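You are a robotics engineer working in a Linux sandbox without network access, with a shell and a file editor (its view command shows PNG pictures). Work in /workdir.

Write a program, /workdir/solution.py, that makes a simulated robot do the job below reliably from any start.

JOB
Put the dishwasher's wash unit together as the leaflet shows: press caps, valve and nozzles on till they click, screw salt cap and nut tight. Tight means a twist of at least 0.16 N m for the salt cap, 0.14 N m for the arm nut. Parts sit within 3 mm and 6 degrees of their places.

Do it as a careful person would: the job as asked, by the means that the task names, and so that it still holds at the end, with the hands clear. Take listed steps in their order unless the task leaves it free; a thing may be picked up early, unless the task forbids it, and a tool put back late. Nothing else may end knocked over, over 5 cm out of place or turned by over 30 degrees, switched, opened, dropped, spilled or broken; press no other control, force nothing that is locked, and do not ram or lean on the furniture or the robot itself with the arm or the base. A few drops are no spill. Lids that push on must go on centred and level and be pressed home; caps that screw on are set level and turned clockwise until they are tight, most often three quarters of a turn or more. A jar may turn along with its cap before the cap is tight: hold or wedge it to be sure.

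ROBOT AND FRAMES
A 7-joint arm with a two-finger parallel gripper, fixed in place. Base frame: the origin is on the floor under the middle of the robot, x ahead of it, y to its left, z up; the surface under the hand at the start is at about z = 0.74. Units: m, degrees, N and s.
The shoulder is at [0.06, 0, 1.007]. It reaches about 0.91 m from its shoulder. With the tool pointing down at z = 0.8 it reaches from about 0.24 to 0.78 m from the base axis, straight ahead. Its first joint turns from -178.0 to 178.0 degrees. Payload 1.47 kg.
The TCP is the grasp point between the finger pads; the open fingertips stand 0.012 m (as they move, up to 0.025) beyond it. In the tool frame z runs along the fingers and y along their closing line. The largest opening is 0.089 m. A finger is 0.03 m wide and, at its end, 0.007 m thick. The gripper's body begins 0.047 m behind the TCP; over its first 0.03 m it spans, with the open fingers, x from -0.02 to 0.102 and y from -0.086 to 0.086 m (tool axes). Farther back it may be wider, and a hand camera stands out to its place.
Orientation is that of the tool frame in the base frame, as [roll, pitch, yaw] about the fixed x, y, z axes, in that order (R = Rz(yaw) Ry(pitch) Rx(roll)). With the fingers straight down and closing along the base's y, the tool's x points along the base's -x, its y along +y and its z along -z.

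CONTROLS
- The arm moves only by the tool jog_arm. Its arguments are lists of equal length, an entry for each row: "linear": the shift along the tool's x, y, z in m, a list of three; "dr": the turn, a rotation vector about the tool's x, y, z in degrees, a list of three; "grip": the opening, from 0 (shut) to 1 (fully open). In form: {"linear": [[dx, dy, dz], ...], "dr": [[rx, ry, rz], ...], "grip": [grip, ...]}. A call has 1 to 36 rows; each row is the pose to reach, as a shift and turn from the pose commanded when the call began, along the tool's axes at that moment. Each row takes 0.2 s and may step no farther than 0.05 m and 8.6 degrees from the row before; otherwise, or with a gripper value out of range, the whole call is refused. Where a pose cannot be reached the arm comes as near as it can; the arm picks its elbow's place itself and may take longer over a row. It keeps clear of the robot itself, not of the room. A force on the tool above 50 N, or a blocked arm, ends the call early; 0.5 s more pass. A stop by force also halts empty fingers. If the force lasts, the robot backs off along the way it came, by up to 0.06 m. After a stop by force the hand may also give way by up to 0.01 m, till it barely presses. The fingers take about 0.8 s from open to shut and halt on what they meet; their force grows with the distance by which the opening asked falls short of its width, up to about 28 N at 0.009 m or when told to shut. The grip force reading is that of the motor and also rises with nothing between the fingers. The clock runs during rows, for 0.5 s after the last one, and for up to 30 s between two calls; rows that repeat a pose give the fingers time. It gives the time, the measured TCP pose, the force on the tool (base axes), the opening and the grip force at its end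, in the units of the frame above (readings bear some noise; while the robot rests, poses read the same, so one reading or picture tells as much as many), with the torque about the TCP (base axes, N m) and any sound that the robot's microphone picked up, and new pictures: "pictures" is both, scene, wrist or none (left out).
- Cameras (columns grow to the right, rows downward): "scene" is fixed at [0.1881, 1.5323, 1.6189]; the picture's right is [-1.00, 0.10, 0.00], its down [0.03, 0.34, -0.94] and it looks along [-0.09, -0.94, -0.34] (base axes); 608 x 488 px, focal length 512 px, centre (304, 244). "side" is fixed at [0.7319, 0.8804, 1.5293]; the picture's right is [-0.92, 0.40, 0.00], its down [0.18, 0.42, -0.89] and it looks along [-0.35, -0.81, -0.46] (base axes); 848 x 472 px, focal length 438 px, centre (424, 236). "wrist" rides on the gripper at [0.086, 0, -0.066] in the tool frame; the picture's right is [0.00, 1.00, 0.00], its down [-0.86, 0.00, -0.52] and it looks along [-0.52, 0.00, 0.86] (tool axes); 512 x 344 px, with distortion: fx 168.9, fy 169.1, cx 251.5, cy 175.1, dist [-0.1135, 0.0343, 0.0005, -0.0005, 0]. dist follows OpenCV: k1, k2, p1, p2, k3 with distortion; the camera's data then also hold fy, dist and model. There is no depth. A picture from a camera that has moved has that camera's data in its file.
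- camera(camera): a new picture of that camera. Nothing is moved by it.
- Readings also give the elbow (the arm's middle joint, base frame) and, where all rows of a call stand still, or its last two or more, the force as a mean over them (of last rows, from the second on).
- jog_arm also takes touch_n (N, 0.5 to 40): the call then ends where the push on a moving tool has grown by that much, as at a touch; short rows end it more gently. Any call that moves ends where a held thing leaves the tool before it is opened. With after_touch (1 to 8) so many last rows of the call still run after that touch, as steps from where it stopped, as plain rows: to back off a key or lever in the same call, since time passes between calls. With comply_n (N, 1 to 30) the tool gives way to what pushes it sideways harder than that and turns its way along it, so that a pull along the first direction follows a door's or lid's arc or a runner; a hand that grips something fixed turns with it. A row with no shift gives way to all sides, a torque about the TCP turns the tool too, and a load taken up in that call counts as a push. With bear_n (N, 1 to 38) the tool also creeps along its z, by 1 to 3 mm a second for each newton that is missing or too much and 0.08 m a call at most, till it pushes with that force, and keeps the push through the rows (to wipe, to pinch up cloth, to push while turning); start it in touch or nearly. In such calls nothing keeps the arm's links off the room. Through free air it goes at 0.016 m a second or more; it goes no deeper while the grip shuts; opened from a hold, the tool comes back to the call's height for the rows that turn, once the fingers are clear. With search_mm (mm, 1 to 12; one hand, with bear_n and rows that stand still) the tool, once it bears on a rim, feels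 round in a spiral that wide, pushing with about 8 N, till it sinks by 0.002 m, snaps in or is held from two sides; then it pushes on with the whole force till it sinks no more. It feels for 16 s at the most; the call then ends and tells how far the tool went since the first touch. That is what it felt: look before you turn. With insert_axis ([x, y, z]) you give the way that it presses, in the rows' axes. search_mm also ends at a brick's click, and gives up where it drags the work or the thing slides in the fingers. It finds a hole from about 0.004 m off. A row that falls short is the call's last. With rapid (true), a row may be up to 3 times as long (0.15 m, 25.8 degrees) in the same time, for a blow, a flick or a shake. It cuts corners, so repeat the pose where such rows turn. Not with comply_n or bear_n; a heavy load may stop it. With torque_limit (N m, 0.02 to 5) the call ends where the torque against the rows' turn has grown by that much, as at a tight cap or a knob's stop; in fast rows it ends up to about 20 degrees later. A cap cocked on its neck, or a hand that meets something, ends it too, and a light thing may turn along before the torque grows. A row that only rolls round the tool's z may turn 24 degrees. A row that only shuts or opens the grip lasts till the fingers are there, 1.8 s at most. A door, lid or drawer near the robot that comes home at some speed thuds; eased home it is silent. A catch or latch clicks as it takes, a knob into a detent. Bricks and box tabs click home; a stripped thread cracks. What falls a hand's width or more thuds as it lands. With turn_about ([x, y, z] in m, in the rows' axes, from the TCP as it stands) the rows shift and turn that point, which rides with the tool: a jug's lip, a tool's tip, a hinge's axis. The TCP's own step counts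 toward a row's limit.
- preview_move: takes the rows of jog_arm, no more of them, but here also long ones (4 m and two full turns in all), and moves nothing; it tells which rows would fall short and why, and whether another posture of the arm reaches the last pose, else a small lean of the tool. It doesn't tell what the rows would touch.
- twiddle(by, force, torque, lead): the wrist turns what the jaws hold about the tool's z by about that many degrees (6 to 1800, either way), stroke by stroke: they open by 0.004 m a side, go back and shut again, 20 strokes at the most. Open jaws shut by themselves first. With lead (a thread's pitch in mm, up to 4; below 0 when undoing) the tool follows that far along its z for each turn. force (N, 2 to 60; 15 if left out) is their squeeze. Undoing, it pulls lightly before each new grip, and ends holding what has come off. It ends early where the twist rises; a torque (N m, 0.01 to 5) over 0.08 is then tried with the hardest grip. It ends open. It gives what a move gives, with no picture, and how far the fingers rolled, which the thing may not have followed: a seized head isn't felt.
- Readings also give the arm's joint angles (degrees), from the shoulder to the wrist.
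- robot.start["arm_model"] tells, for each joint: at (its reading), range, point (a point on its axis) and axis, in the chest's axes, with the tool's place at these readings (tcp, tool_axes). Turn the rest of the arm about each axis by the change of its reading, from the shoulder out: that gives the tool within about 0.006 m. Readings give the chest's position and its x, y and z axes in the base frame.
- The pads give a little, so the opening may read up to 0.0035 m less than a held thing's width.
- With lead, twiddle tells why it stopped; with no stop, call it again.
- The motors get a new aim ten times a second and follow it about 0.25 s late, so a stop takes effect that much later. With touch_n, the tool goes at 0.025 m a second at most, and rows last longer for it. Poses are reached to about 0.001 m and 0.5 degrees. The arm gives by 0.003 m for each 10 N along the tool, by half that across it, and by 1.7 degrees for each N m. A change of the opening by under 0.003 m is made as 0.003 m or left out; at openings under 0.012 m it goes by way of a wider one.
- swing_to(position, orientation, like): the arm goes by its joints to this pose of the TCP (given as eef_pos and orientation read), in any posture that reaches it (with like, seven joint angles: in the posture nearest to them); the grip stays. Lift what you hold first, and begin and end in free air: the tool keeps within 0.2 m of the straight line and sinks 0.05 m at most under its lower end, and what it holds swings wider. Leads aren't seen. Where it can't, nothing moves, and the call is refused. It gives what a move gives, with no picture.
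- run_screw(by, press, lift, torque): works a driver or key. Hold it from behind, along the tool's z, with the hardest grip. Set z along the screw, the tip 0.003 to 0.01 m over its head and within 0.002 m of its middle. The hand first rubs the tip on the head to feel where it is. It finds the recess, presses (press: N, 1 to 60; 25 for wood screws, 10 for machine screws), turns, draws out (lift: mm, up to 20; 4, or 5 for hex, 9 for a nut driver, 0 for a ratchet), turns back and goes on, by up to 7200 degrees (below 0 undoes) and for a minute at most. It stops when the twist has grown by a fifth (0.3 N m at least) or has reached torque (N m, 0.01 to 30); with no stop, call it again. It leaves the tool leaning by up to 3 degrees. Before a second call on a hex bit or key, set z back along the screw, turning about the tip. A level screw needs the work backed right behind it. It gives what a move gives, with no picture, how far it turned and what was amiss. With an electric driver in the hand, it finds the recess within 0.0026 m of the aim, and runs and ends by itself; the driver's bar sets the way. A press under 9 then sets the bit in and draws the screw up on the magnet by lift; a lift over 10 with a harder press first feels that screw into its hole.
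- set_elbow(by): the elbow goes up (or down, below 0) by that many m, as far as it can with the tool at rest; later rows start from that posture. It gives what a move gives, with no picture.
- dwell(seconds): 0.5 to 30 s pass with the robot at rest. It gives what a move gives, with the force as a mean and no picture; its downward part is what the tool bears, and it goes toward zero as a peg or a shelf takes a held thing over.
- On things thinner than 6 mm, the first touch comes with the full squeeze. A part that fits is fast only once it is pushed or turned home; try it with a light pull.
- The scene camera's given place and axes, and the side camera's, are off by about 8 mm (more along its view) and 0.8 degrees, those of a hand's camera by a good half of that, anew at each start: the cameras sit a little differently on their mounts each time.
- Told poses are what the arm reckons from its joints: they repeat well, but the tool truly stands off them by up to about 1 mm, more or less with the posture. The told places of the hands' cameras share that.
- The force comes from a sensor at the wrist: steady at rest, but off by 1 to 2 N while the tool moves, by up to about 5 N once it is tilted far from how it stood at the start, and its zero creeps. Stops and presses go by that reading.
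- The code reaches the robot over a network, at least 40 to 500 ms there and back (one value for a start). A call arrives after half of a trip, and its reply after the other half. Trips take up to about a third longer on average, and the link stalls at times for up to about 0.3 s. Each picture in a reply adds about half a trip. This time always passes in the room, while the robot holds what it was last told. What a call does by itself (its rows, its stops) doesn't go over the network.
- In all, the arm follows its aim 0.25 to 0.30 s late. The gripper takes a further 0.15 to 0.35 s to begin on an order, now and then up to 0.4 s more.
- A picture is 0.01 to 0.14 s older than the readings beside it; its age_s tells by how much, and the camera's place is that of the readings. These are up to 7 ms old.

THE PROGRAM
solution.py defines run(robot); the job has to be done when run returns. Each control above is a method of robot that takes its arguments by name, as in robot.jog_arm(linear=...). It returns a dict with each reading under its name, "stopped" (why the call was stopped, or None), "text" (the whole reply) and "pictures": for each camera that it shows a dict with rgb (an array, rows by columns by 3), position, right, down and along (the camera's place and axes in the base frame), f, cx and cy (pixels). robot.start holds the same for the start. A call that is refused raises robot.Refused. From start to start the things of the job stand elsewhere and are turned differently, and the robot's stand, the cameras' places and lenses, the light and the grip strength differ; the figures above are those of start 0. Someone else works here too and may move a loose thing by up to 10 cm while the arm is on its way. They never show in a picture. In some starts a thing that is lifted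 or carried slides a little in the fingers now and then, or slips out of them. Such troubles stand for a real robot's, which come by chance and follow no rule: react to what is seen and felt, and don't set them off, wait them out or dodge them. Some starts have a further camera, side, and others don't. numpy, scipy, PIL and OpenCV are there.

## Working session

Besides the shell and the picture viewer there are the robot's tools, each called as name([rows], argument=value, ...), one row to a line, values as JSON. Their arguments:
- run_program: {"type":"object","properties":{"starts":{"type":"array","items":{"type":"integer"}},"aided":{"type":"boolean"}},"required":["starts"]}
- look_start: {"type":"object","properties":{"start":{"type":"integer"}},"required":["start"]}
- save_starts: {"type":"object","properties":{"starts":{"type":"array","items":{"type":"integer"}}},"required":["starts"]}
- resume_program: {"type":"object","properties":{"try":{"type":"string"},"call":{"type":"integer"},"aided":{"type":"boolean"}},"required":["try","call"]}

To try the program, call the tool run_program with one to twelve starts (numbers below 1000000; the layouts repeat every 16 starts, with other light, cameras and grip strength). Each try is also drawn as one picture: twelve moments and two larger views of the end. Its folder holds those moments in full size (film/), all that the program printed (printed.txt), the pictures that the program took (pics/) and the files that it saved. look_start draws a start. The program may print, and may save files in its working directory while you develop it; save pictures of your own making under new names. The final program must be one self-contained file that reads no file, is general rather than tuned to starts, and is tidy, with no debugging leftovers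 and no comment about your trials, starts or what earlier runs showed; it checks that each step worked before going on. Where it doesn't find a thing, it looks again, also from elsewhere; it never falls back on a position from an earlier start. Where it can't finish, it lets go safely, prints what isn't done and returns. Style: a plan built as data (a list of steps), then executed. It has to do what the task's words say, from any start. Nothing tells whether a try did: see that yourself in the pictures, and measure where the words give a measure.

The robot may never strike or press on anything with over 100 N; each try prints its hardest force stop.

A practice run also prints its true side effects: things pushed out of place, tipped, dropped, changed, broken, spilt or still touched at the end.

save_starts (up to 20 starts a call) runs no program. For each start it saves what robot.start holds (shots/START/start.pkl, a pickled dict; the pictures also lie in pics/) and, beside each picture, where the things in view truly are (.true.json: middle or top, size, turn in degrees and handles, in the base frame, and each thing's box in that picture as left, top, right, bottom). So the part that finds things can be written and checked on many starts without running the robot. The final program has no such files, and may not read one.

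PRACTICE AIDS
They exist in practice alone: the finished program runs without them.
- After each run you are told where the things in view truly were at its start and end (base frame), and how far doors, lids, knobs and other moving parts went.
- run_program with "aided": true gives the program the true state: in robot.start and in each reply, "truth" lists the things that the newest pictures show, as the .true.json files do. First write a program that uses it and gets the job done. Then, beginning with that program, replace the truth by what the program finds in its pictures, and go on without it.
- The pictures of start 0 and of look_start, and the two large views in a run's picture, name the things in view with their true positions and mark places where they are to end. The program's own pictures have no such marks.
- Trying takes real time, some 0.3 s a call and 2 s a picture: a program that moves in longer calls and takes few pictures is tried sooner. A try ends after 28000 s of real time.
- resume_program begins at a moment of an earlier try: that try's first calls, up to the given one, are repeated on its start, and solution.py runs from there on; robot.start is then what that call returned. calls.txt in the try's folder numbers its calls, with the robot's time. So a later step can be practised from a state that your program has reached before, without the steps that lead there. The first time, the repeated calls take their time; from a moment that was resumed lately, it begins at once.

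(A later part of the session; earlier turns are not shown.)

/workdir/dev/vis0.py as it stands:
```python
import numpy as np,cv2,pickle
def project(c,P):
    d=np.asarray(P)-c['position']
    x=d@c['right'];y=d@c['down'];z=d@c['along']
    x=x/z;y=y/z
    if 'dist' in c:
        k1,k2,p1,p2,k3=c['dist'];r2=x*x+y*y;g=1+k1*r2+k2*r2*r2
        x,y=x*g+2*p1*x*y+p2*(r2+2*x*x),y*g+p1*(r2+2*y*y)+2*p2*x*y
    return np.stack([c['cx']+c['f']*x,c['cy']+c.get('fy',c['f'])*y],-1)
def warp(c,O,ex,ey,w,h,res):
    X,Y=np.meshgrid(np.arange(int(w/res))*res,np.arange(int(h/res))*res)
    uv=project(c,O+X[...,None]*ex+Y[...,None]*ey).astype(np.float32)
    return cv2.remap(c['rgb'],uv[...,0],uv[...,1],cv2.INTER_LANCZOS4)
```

View /workdir/pics/a.png

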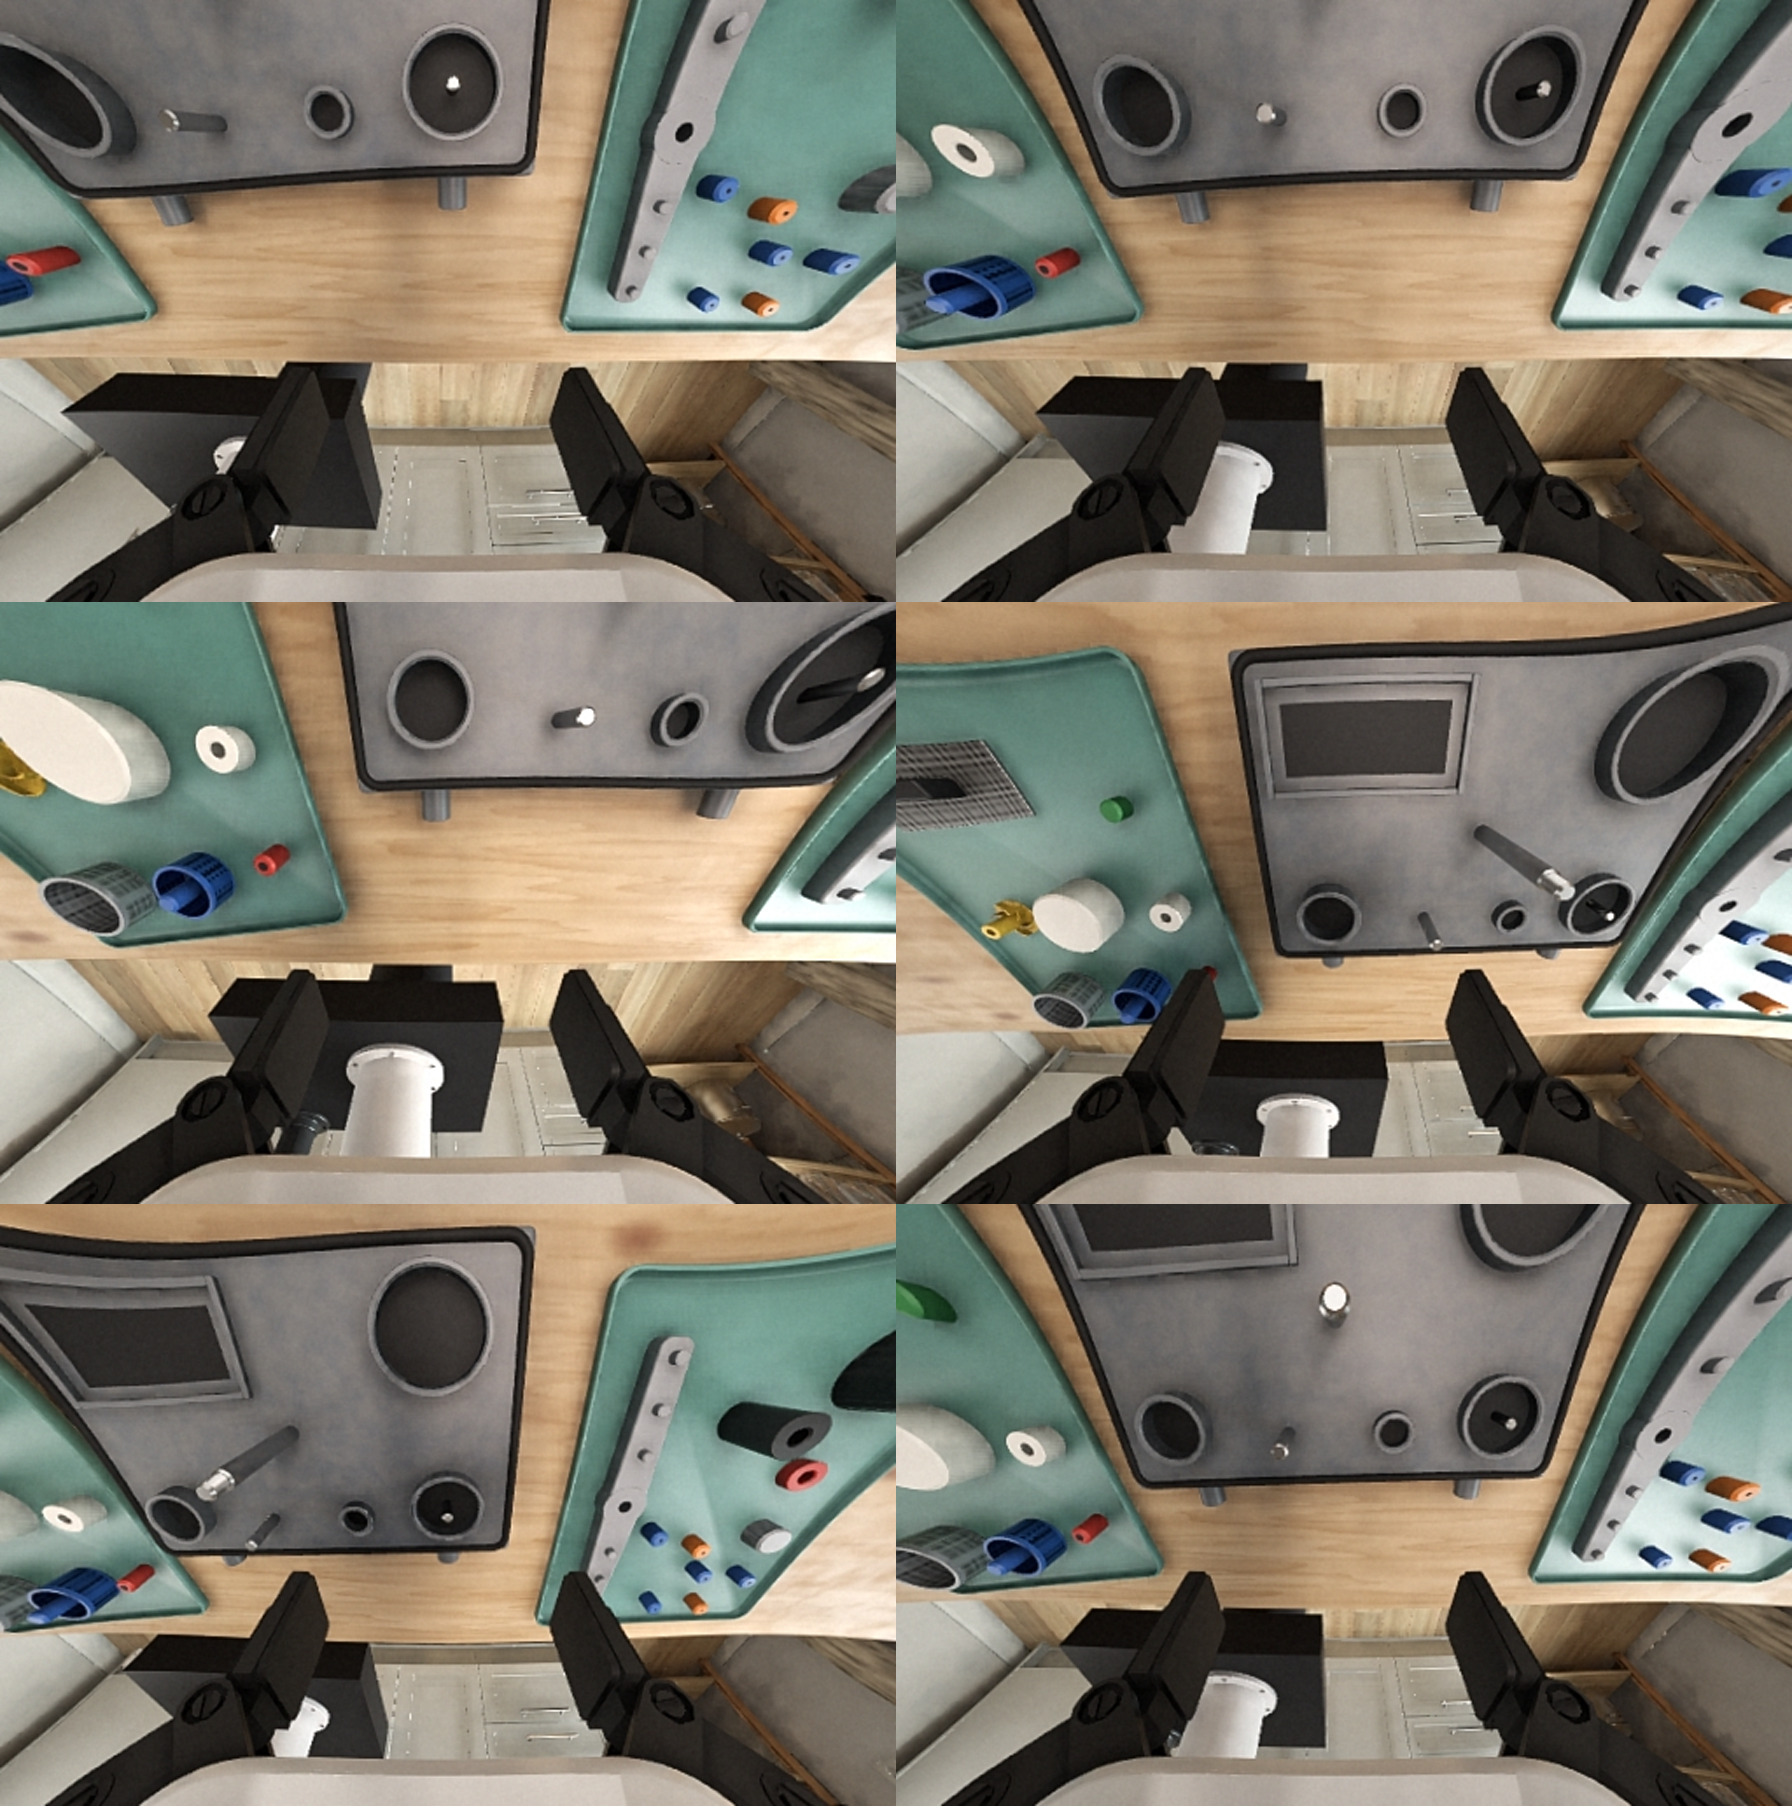

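View /workdir/pics/b.png

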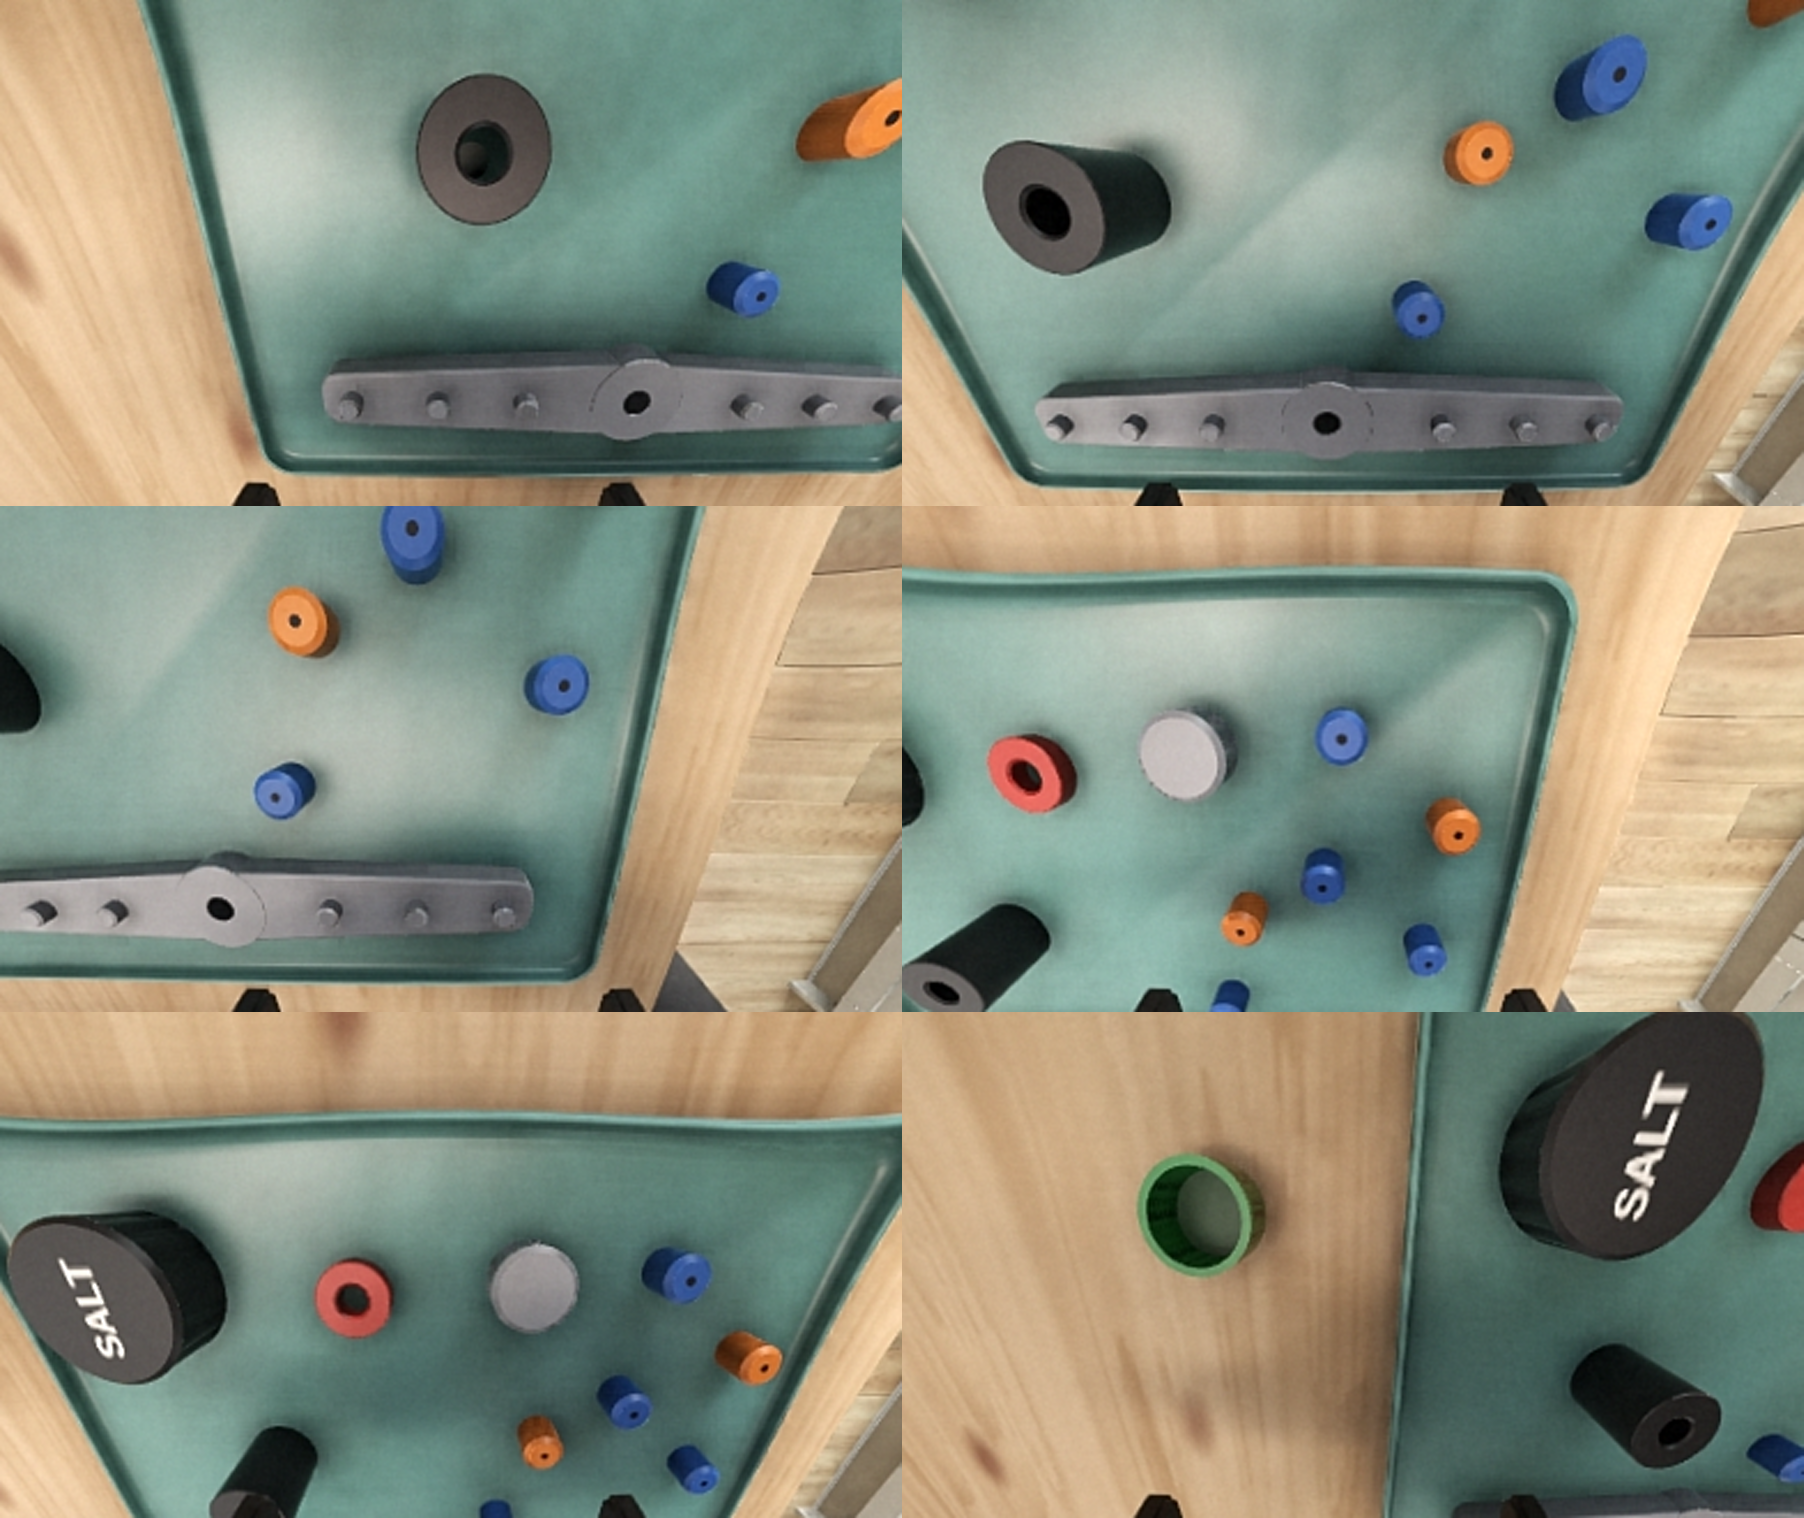

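View /workdir/pics/c.png

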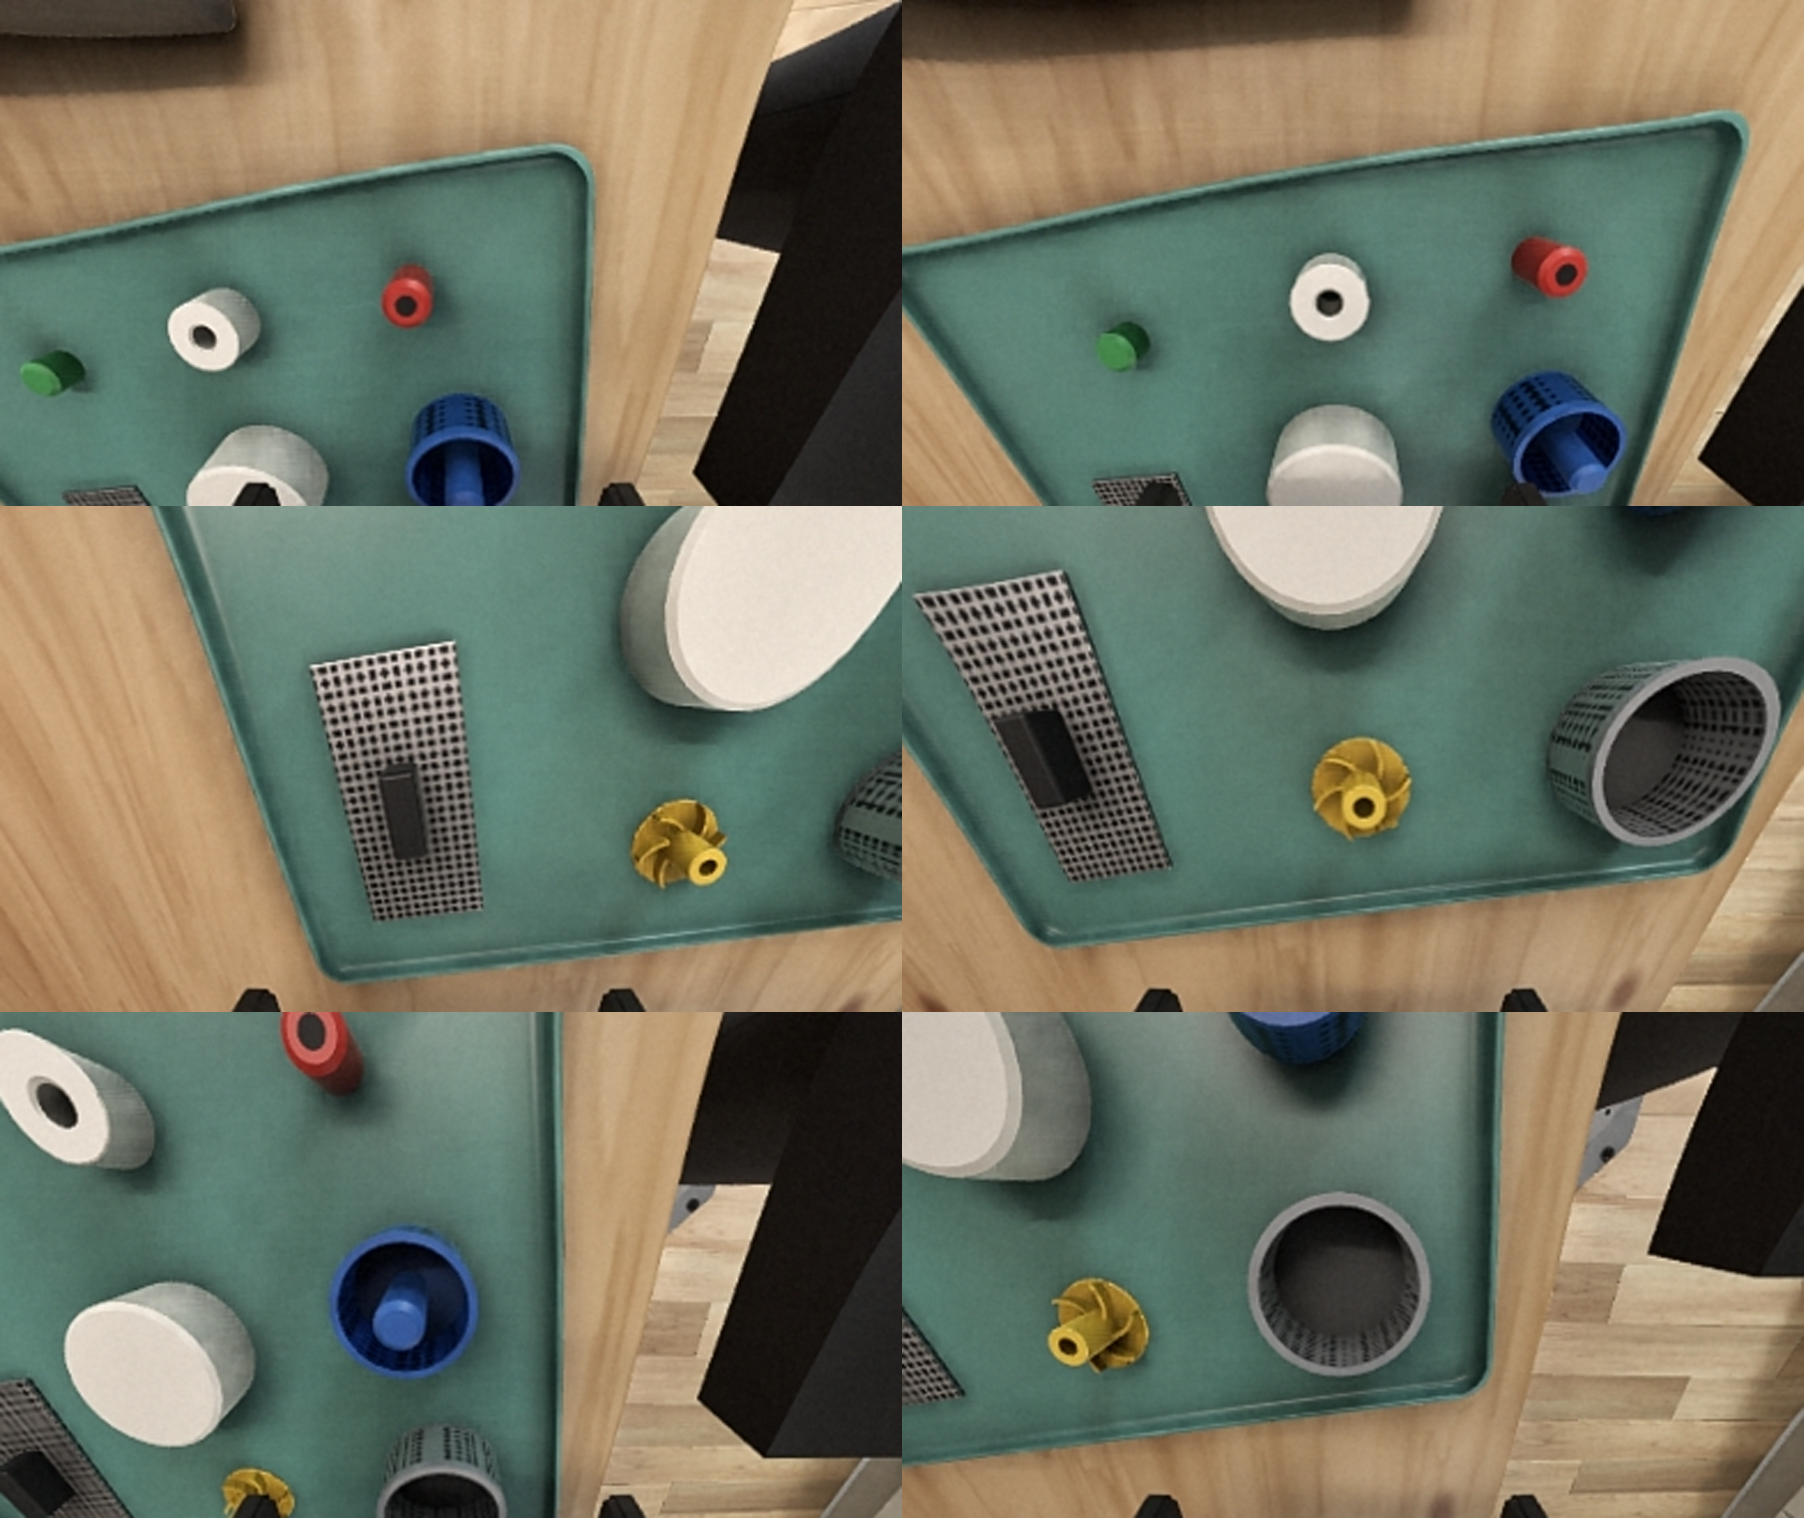

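```bash
cd /workdir; cat > dev/ba0.py <<'E'
import sys;sys.path.insert(0,'dev')
from vis0 import *
from scipy.spatial.transform import Rotation as Ro
from scipy.optimize import least_squares
np.set_printoptions(precision=4,suppress=True,linewidth=160)
L=pickle.load(open(sys.argv[1],'rb'))
C=[l['pictures']['wrist'] for l in L]
for l,c in zip(L,C):
    R=Ro.from_euler('xyz',l['orientation'],degrees=True).as_matrix()
    print(l['tag'],R.T@(c['position']-l['eef_pos'])*1000,R.T@c['right'],R.T@c['along'],c['age_s'])
K=np.array([[C[0]['f'],0,C[0]['cx']],[0,C[0]['fy'],C[0]['cy']],[0,0,1]])
sift=cv2.SIFT_create(contrastThreshold=0.008)
F=[]
res=.0008
for c in C:
    O=np.array([c['position'][0]-.35,c['position'][1]+.35,.742])
    w=warp(c,O,np.array([1,0,0]),np.array([0,-1,0]),.7,.7,res)
    g=cv2.cvtColor(w,cv2.COLOR_RGB2GRAY)
    kp,de=sift.detectAndCompute(g,None)
    P=np.array([O+[k.pt[0]*res,-k.pt[1]*res,0] for k in kp])
    uv=project(c,P)
    ok=((P-c['position'])@c['along']>.05)&(uv[:,0]>8)&(uv[:,0]<504)&(uv[:,1]>8)&(uv[:,1]<205)&(P[:,0]>.27)
    F.append((P[ok],uv[ok],de[ok]))
M=[]
bf=cv2.BFMatcher()
for i in range(len(C)):
  for j in range(i):
    m=bf.knnMatch(F[i][2],F[j][2],k=2)
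    m=[a for a,b in m if a.distance<.7*b.distance and np.linalg.norm(F[i][0][a.queryIdx]-F[j][0][a.trainIdx])<.025]
    for a in m: M.append((i,j,*F[i][1][a.queryIdx],*F[j][1][a.trainIdx]))
M=np.array(M);print(len(M))
pickle.dump(M,open('dev/M.pkl','wb'))
E
python dev/ba0.py runs/004_start96/log.pkl
```

```text
base [ 86.4  -0.2 -66.1] [-0.0003  1.     -0.0001] [-0.5173 -0.0001  0.8558] 0.039
base [ 86.6729  -0.0294 -66.3514] [ 0.0006  1.     -0.    ] [-0.5168  0.0002  0.8561] 0.029
base [ 86.5885   0.1088 -66.2003] [0.0008 1.0001 0.001 ] [-0.5173 -0.0004  0.8558] 0.019
base [ 86.6707   0.2784 -65.9024] [0.0008 1.     0.001 ] [-0.5165 -0.0004  0.8563] 0.033
base [ 86.419    0.5868 -65.8493] [0.0011 1.     0.0006] [-0.5169  0.0001  0.8561] 0.047
basec [ 86.7999   0.1515 -65.8   ] [0.0009 1.     0.001 ] [-0.5175 -0.0004  0.8556] 0.027
basec [ 86.603    0.3466 -65.7   ] [ 0.0006  1.     -0.0005] [-0.5176  0.0008  0.8557] 0.035
basec [ 86.5993   0.4511 -65.5   ] [0.0012 1.     0.0001] [-0.517   0.0005  0.8561] 0.028
basec [ 86.4992   0.551  -66.1   ] [0.0006 1.     0.0003] [-0.5168  0.0001  0.8562] 0.021
basec [ 86.4997   0.251  -66.1   ] [0.0007 1.     0.0001] [-0.517   0.0002  0.8561] 0.027
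basec [ 86.6999   0.1513 -65.8   ] [ 0.0009  1.     -0.0001] [-0.5171  0.0006  0.8559] 0.045
tray [ 86.7009   0.0974 -65.8   ] [-0.0001  1.     -0.0002] [-0.5179  0.0001  0.8554] 0.036
tray [ 86.7311  -0.2171 -65.9974] [ 0.0005  1.     -0.0006] [-0.5168  0.0008  0.8561] 0.023
A [ 87.2721   0.0582 -65.705 ] [-0.      1.      0.0005] [-0.5173 -0.0005  0.8558] 0.03
A [ 86.7686  -0.3518 -66.3033] [-0.0003  1.     -0.0008] [-0.5171  0.0006  0.8558] 0.024
A [ 86.8481  -0.1844 -66.2466] [ 0.0008  1.     -0.0005] [-0.5175  0.0008  0.8557] 0.018
A [ 86.6851  -0.2369 -65.6519] [ 0.0007  1.     -0.0004] [-0.5179  0.0006  0.8555] 0.045
A [ 86.7842  -0.3364 -66.0523] [ 0.0009  1.     -0.0006] [-0.5176  0.0009  0.8556] 0.029
A [ 86.947   -0.2611 -66.0454] [0.0009 1.     0.0002] [-0.5179  0.0004  0.8555] 0.024
A [ 86.7719   0.0074 -66.1033] [-0.0001  1.     -0.0001] [-0.5177  0.0001  0.8555] 0.041
tray [ 86.8997  -0.0213 -66.0005] [-0.0003  1.      0.0006] [-0.5175 -0.0007  0.8557] 0.019
tray [ 86.8997  -0.0206 -66.2005] [0.0003 1.     0.0002] [-0.5182  0.      0.8553] 0.029
B [ 87.1155  -0.3827 -66.1471] [-0.0006  1.      0.0001] [-0.5178 -0.0004  0.8555] 0.045
B [ 86.9156  -0.1321 -65.6483] [ 0.0013  1.     -0.0003] [-0.518   0.0009  0.8554] 0.039
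B [ 86.6042   0.0497 -65.9006] [ 0.0003  1.     -0.0003] [-0.5168  0.0004  0.8561] 0.033
B [ 86.9     -0.1148 -65.7999] [-0.0004  1.      0.0002] [-0.5174 -0.0003  0.8558] 0.016
B [ 86.8      0.0848 -66.0002] [-0.0001  1.      0.0004] [-0.5175 -0.0004  0.8557] 0.02
B [ 86.8     -0.315  -65.8996] [-0.0002  1.      0.0002] [-0.5178 -0.0003  0.8555] 0.047
B [ 86.7845  -0.0211 -66.052 ] [ 0.0009  1.     -0.0005] [-0.5178  0.0009  0.8555] 0.041
B [ 86.5855   0.1438 -65.6514] [-0.0001  1.      0.0007] [-0.5176 -0.0007  0.8556] 0.025
tray [ 86.785   -0.2453 -65.9512] [-0.0005  1.     -0.0007] [-0.5168  0.0004  0.8561] 0.041
2307
```

```bash
cd /workdir; cat > dev/ba1.py <<'E'
import sys;sys.path.insert(0,'dev')
from vis0 import *
from scipy.spatial.transform import Rotation as Ro
from scipy.optimize import least_squares
np.set_printoptions(precision=3,suppress=True,linewidth=160)
L=pickle.load(open(sys.argv[1],'rb'))
C=[l['pictures']['wrist'] for l in L]
M=pickle.load(open('dev/M.pkl','rb'))
K=np.array([[C[0]['f'],0,C[0]['cx']],[0,C[0]['fy'],C[0]['cy']],[0,0,1]])
def und(uv): 
    x=cv2.undistortPointsIter(uv.reshape(-1,1,2),K,C[0]['dist'],None,None,(3,50,1e-9)).reshape(-1,2); return np.c_[x,np.ones(len(x))]
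I=M[:,0].astype(int);J=M[:,1].astype(int)
Rc=np.array([np.column_stack([c['right'],c['down'],c['along']]) for c in C]);Pc=np.array([c['position'] for c in C])
n=len(C)
def poses(x):
    R=Rc@Ro.from_rotvec(x[:3]*1e-3).as_matrix();P=Pc+Rc@x[3:6]*1e-3
    if len(x)>8:
        e=x[8:].reshape(n,6)*1e-3
        R=Ro.from_rotvec(e[:,:3]).as_matrix()@R;P=P+e[:,3:]
    return R,P
def res(x,prior=True,off=False):
    a=und(M[:,2:4]+x[6:8]*off);b=und(M[:,4:6]+x[6:8]*off)
    R,P=poses(x)
    ra=np.einsum('nij,nj->ni',R[I],a);rb=np.einsum('nij,nj->ni',R[J],b)
    ta=(.74-P[I,2])/ra[:,2];tb=(.74-P[J,2])/rb[:,2]
    pa=P[I]+ra*ta[:,None];pb=P[J]+rb*tb[:,None]
    r=((pa-pb)[:,:2]*169/np.hypot(ta,tb)[:,None])
    if not prior: return r,pa
    return np.r_[r[keep].ravel()/.3,x[8:]/np.tile([1,1,1,.5,.5,.5],n)[:len(x)-8],x[6:8]*.1]
keep=np.ones(len(M),bool)
x=np.zeros(8)
r,pa=res(x,False)
col=np.array([C[i]['rgb'][int(v),int(u)] for i,u,v in zip(I,M[:,2],M[:,3])]).astype(int)
wood=(col[:,0]>col[:,1]+10)&(col[:,1]>col[:,2]+10)&(col[:,2]>70)
keep=wood;print(keep.sum())
for off in (False,True):
  x=np.zeros(8);keep=wood
  for it in range(3):
    x=least_squares(res,x,loss='cauchy',kwargs=dict(off=off)).x
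    r,pa=res(x,False,off);e=np.linalg.norm(r,axis=1);keep=wood&(e<1.5)
    print(x,keep.sum(),np.median(e[keep]))
  x=least_squares(res,np.r_[x,np.zeros(n*6)],loss='cauchy',kwargs=dict(off=off),max_nfev=15).x
  r,pa=res(x,False,off);e=np.linalg.norm(r,axis=1);print(x[:8],np.median(e[keep]));print(x[8:].reshape(n,6).std(0))
  if not off: pickle.dump(poses(x),open('dev/poses96.pkl','wb'))
E
python dev/ba1.py runs/004_start96/log.pkl
```

```text
949
[ 5.459 -0.411 -0.108  0.548  0.954  0.74   0.     0.   ] 649 0.5236441402697739
[ 5.262 -0.29  -0.091  0.527  0.907  0.724  0.     0.   ] 646 0.5238855335713812
[ 5.265 -0.283 -0.102  0.529  0.907  0.734  0.     0.   ] 646 0.5244031870713728
[ 4.351 -1.021 -0.301  0.912  0.814  0.688  0.     0.   ] 0.44917117840653403
[0.311 0.228 0.22  0.17  0.184 0.15 ]
[ 5.918 -1.161  0.302  0.01   0.614  0.842  0.469  0.279] 647 0.5274265043910609
[ 5.658 -1.071  0.261 -0.073  0.612  0.844  0.511  0.234] 647 0.5342404143581504
[ 5.658 -1.071  0.261 -0.073  0.612  0.844  0.511  0.234] 647 0.5342343946958413
[ 5.339 -1.546  0.248  0.288  0.507  0.79   0.481  0.333] 0.4415995485256563
[0.316 0.227 0.237 0.139 0.192 0.14 ]
```

```bash
cd /workdir; cat > dev/o1.py <<'E'
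import sys;sys.path.insert(0,'dev')
from vis0 import *
L=pickle.load(open('runs/004_start96/log.pkl','rb'))
C=[l['pictures']['wrist'] for l in L]
R,P=pickle.load(open('dev/poses96.pkl','rb'))
for c,r,p in zip(C,R,P): c['right'],c['down'],c['along']=r.T;c['position']=p
a=np.radians(92);ex=np.array([np.cos(a),np.sin(a),0]);ey=np.array([-np.sin(a),np.cos(a),0]);B=np.array([.498,-.148,0])-ey*.01
def ortho(i,z,res=.00025):
    w=warp(C[i],B-.15*ex+.125*ey+[0,0,z],ex,-ey,.3,.235,res)
    return (255*(w/255.)**.7).astype(np.uint8)[:,:,::-1].copy()
if __name__=='__main__':
  # sweep deck height
  for z in np.arange(.765,.785,.001):
    g=[cv2.cvtColor(ortho(i,z,.0005),6).astype(float)[290:410,320:560] for i in (0,1,2,3,4,8,9)]
    g=[x-cv2.GaussianBlur(x,(0,0),4) for x in g]
    print(round(z,3),np.mean(np.mean(g,0)**2).round(1),end='; ')
  ims=[ortho(i,.774) for i in (8,9)]
  for im in ims:
    for x in range(-140,141,20): cv2.putText(im,str(x),(600+x*4-10,935),0,.4,(0,0,255));cv2.line(im,(600+x*4,900),(600+x*4,920),(0,0,255))
    for y in range(-100,121,20): cv2.putText(im,str(y),(0,500-y*4),0,.4,(0,0,255));cv2.line(im,(20,500-y*4),(40,500-y*4),(0,0,255))
  cv2.imwrite('pics/a.png',np.vstack(ims))
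E
python dev/o1.py
```

```text
0.765 17.5; 0.766 17.4; 0.767 18.0; 0.768 19.3; 0.769 20.6; 0.77 21.6; 0.771 22.1; 0.772 22.3; 0.773 23.1; 0.774 25.1; 0.775 28.4; 0.776 33.2; 0.777 39.2; 0.778 46.0; 0.779 52.6; 0.78 57.6; 0.781 62.3; 0.782 70.0; 0.783 78.9; 0.784 82.2; 0.785 77.1; 
```

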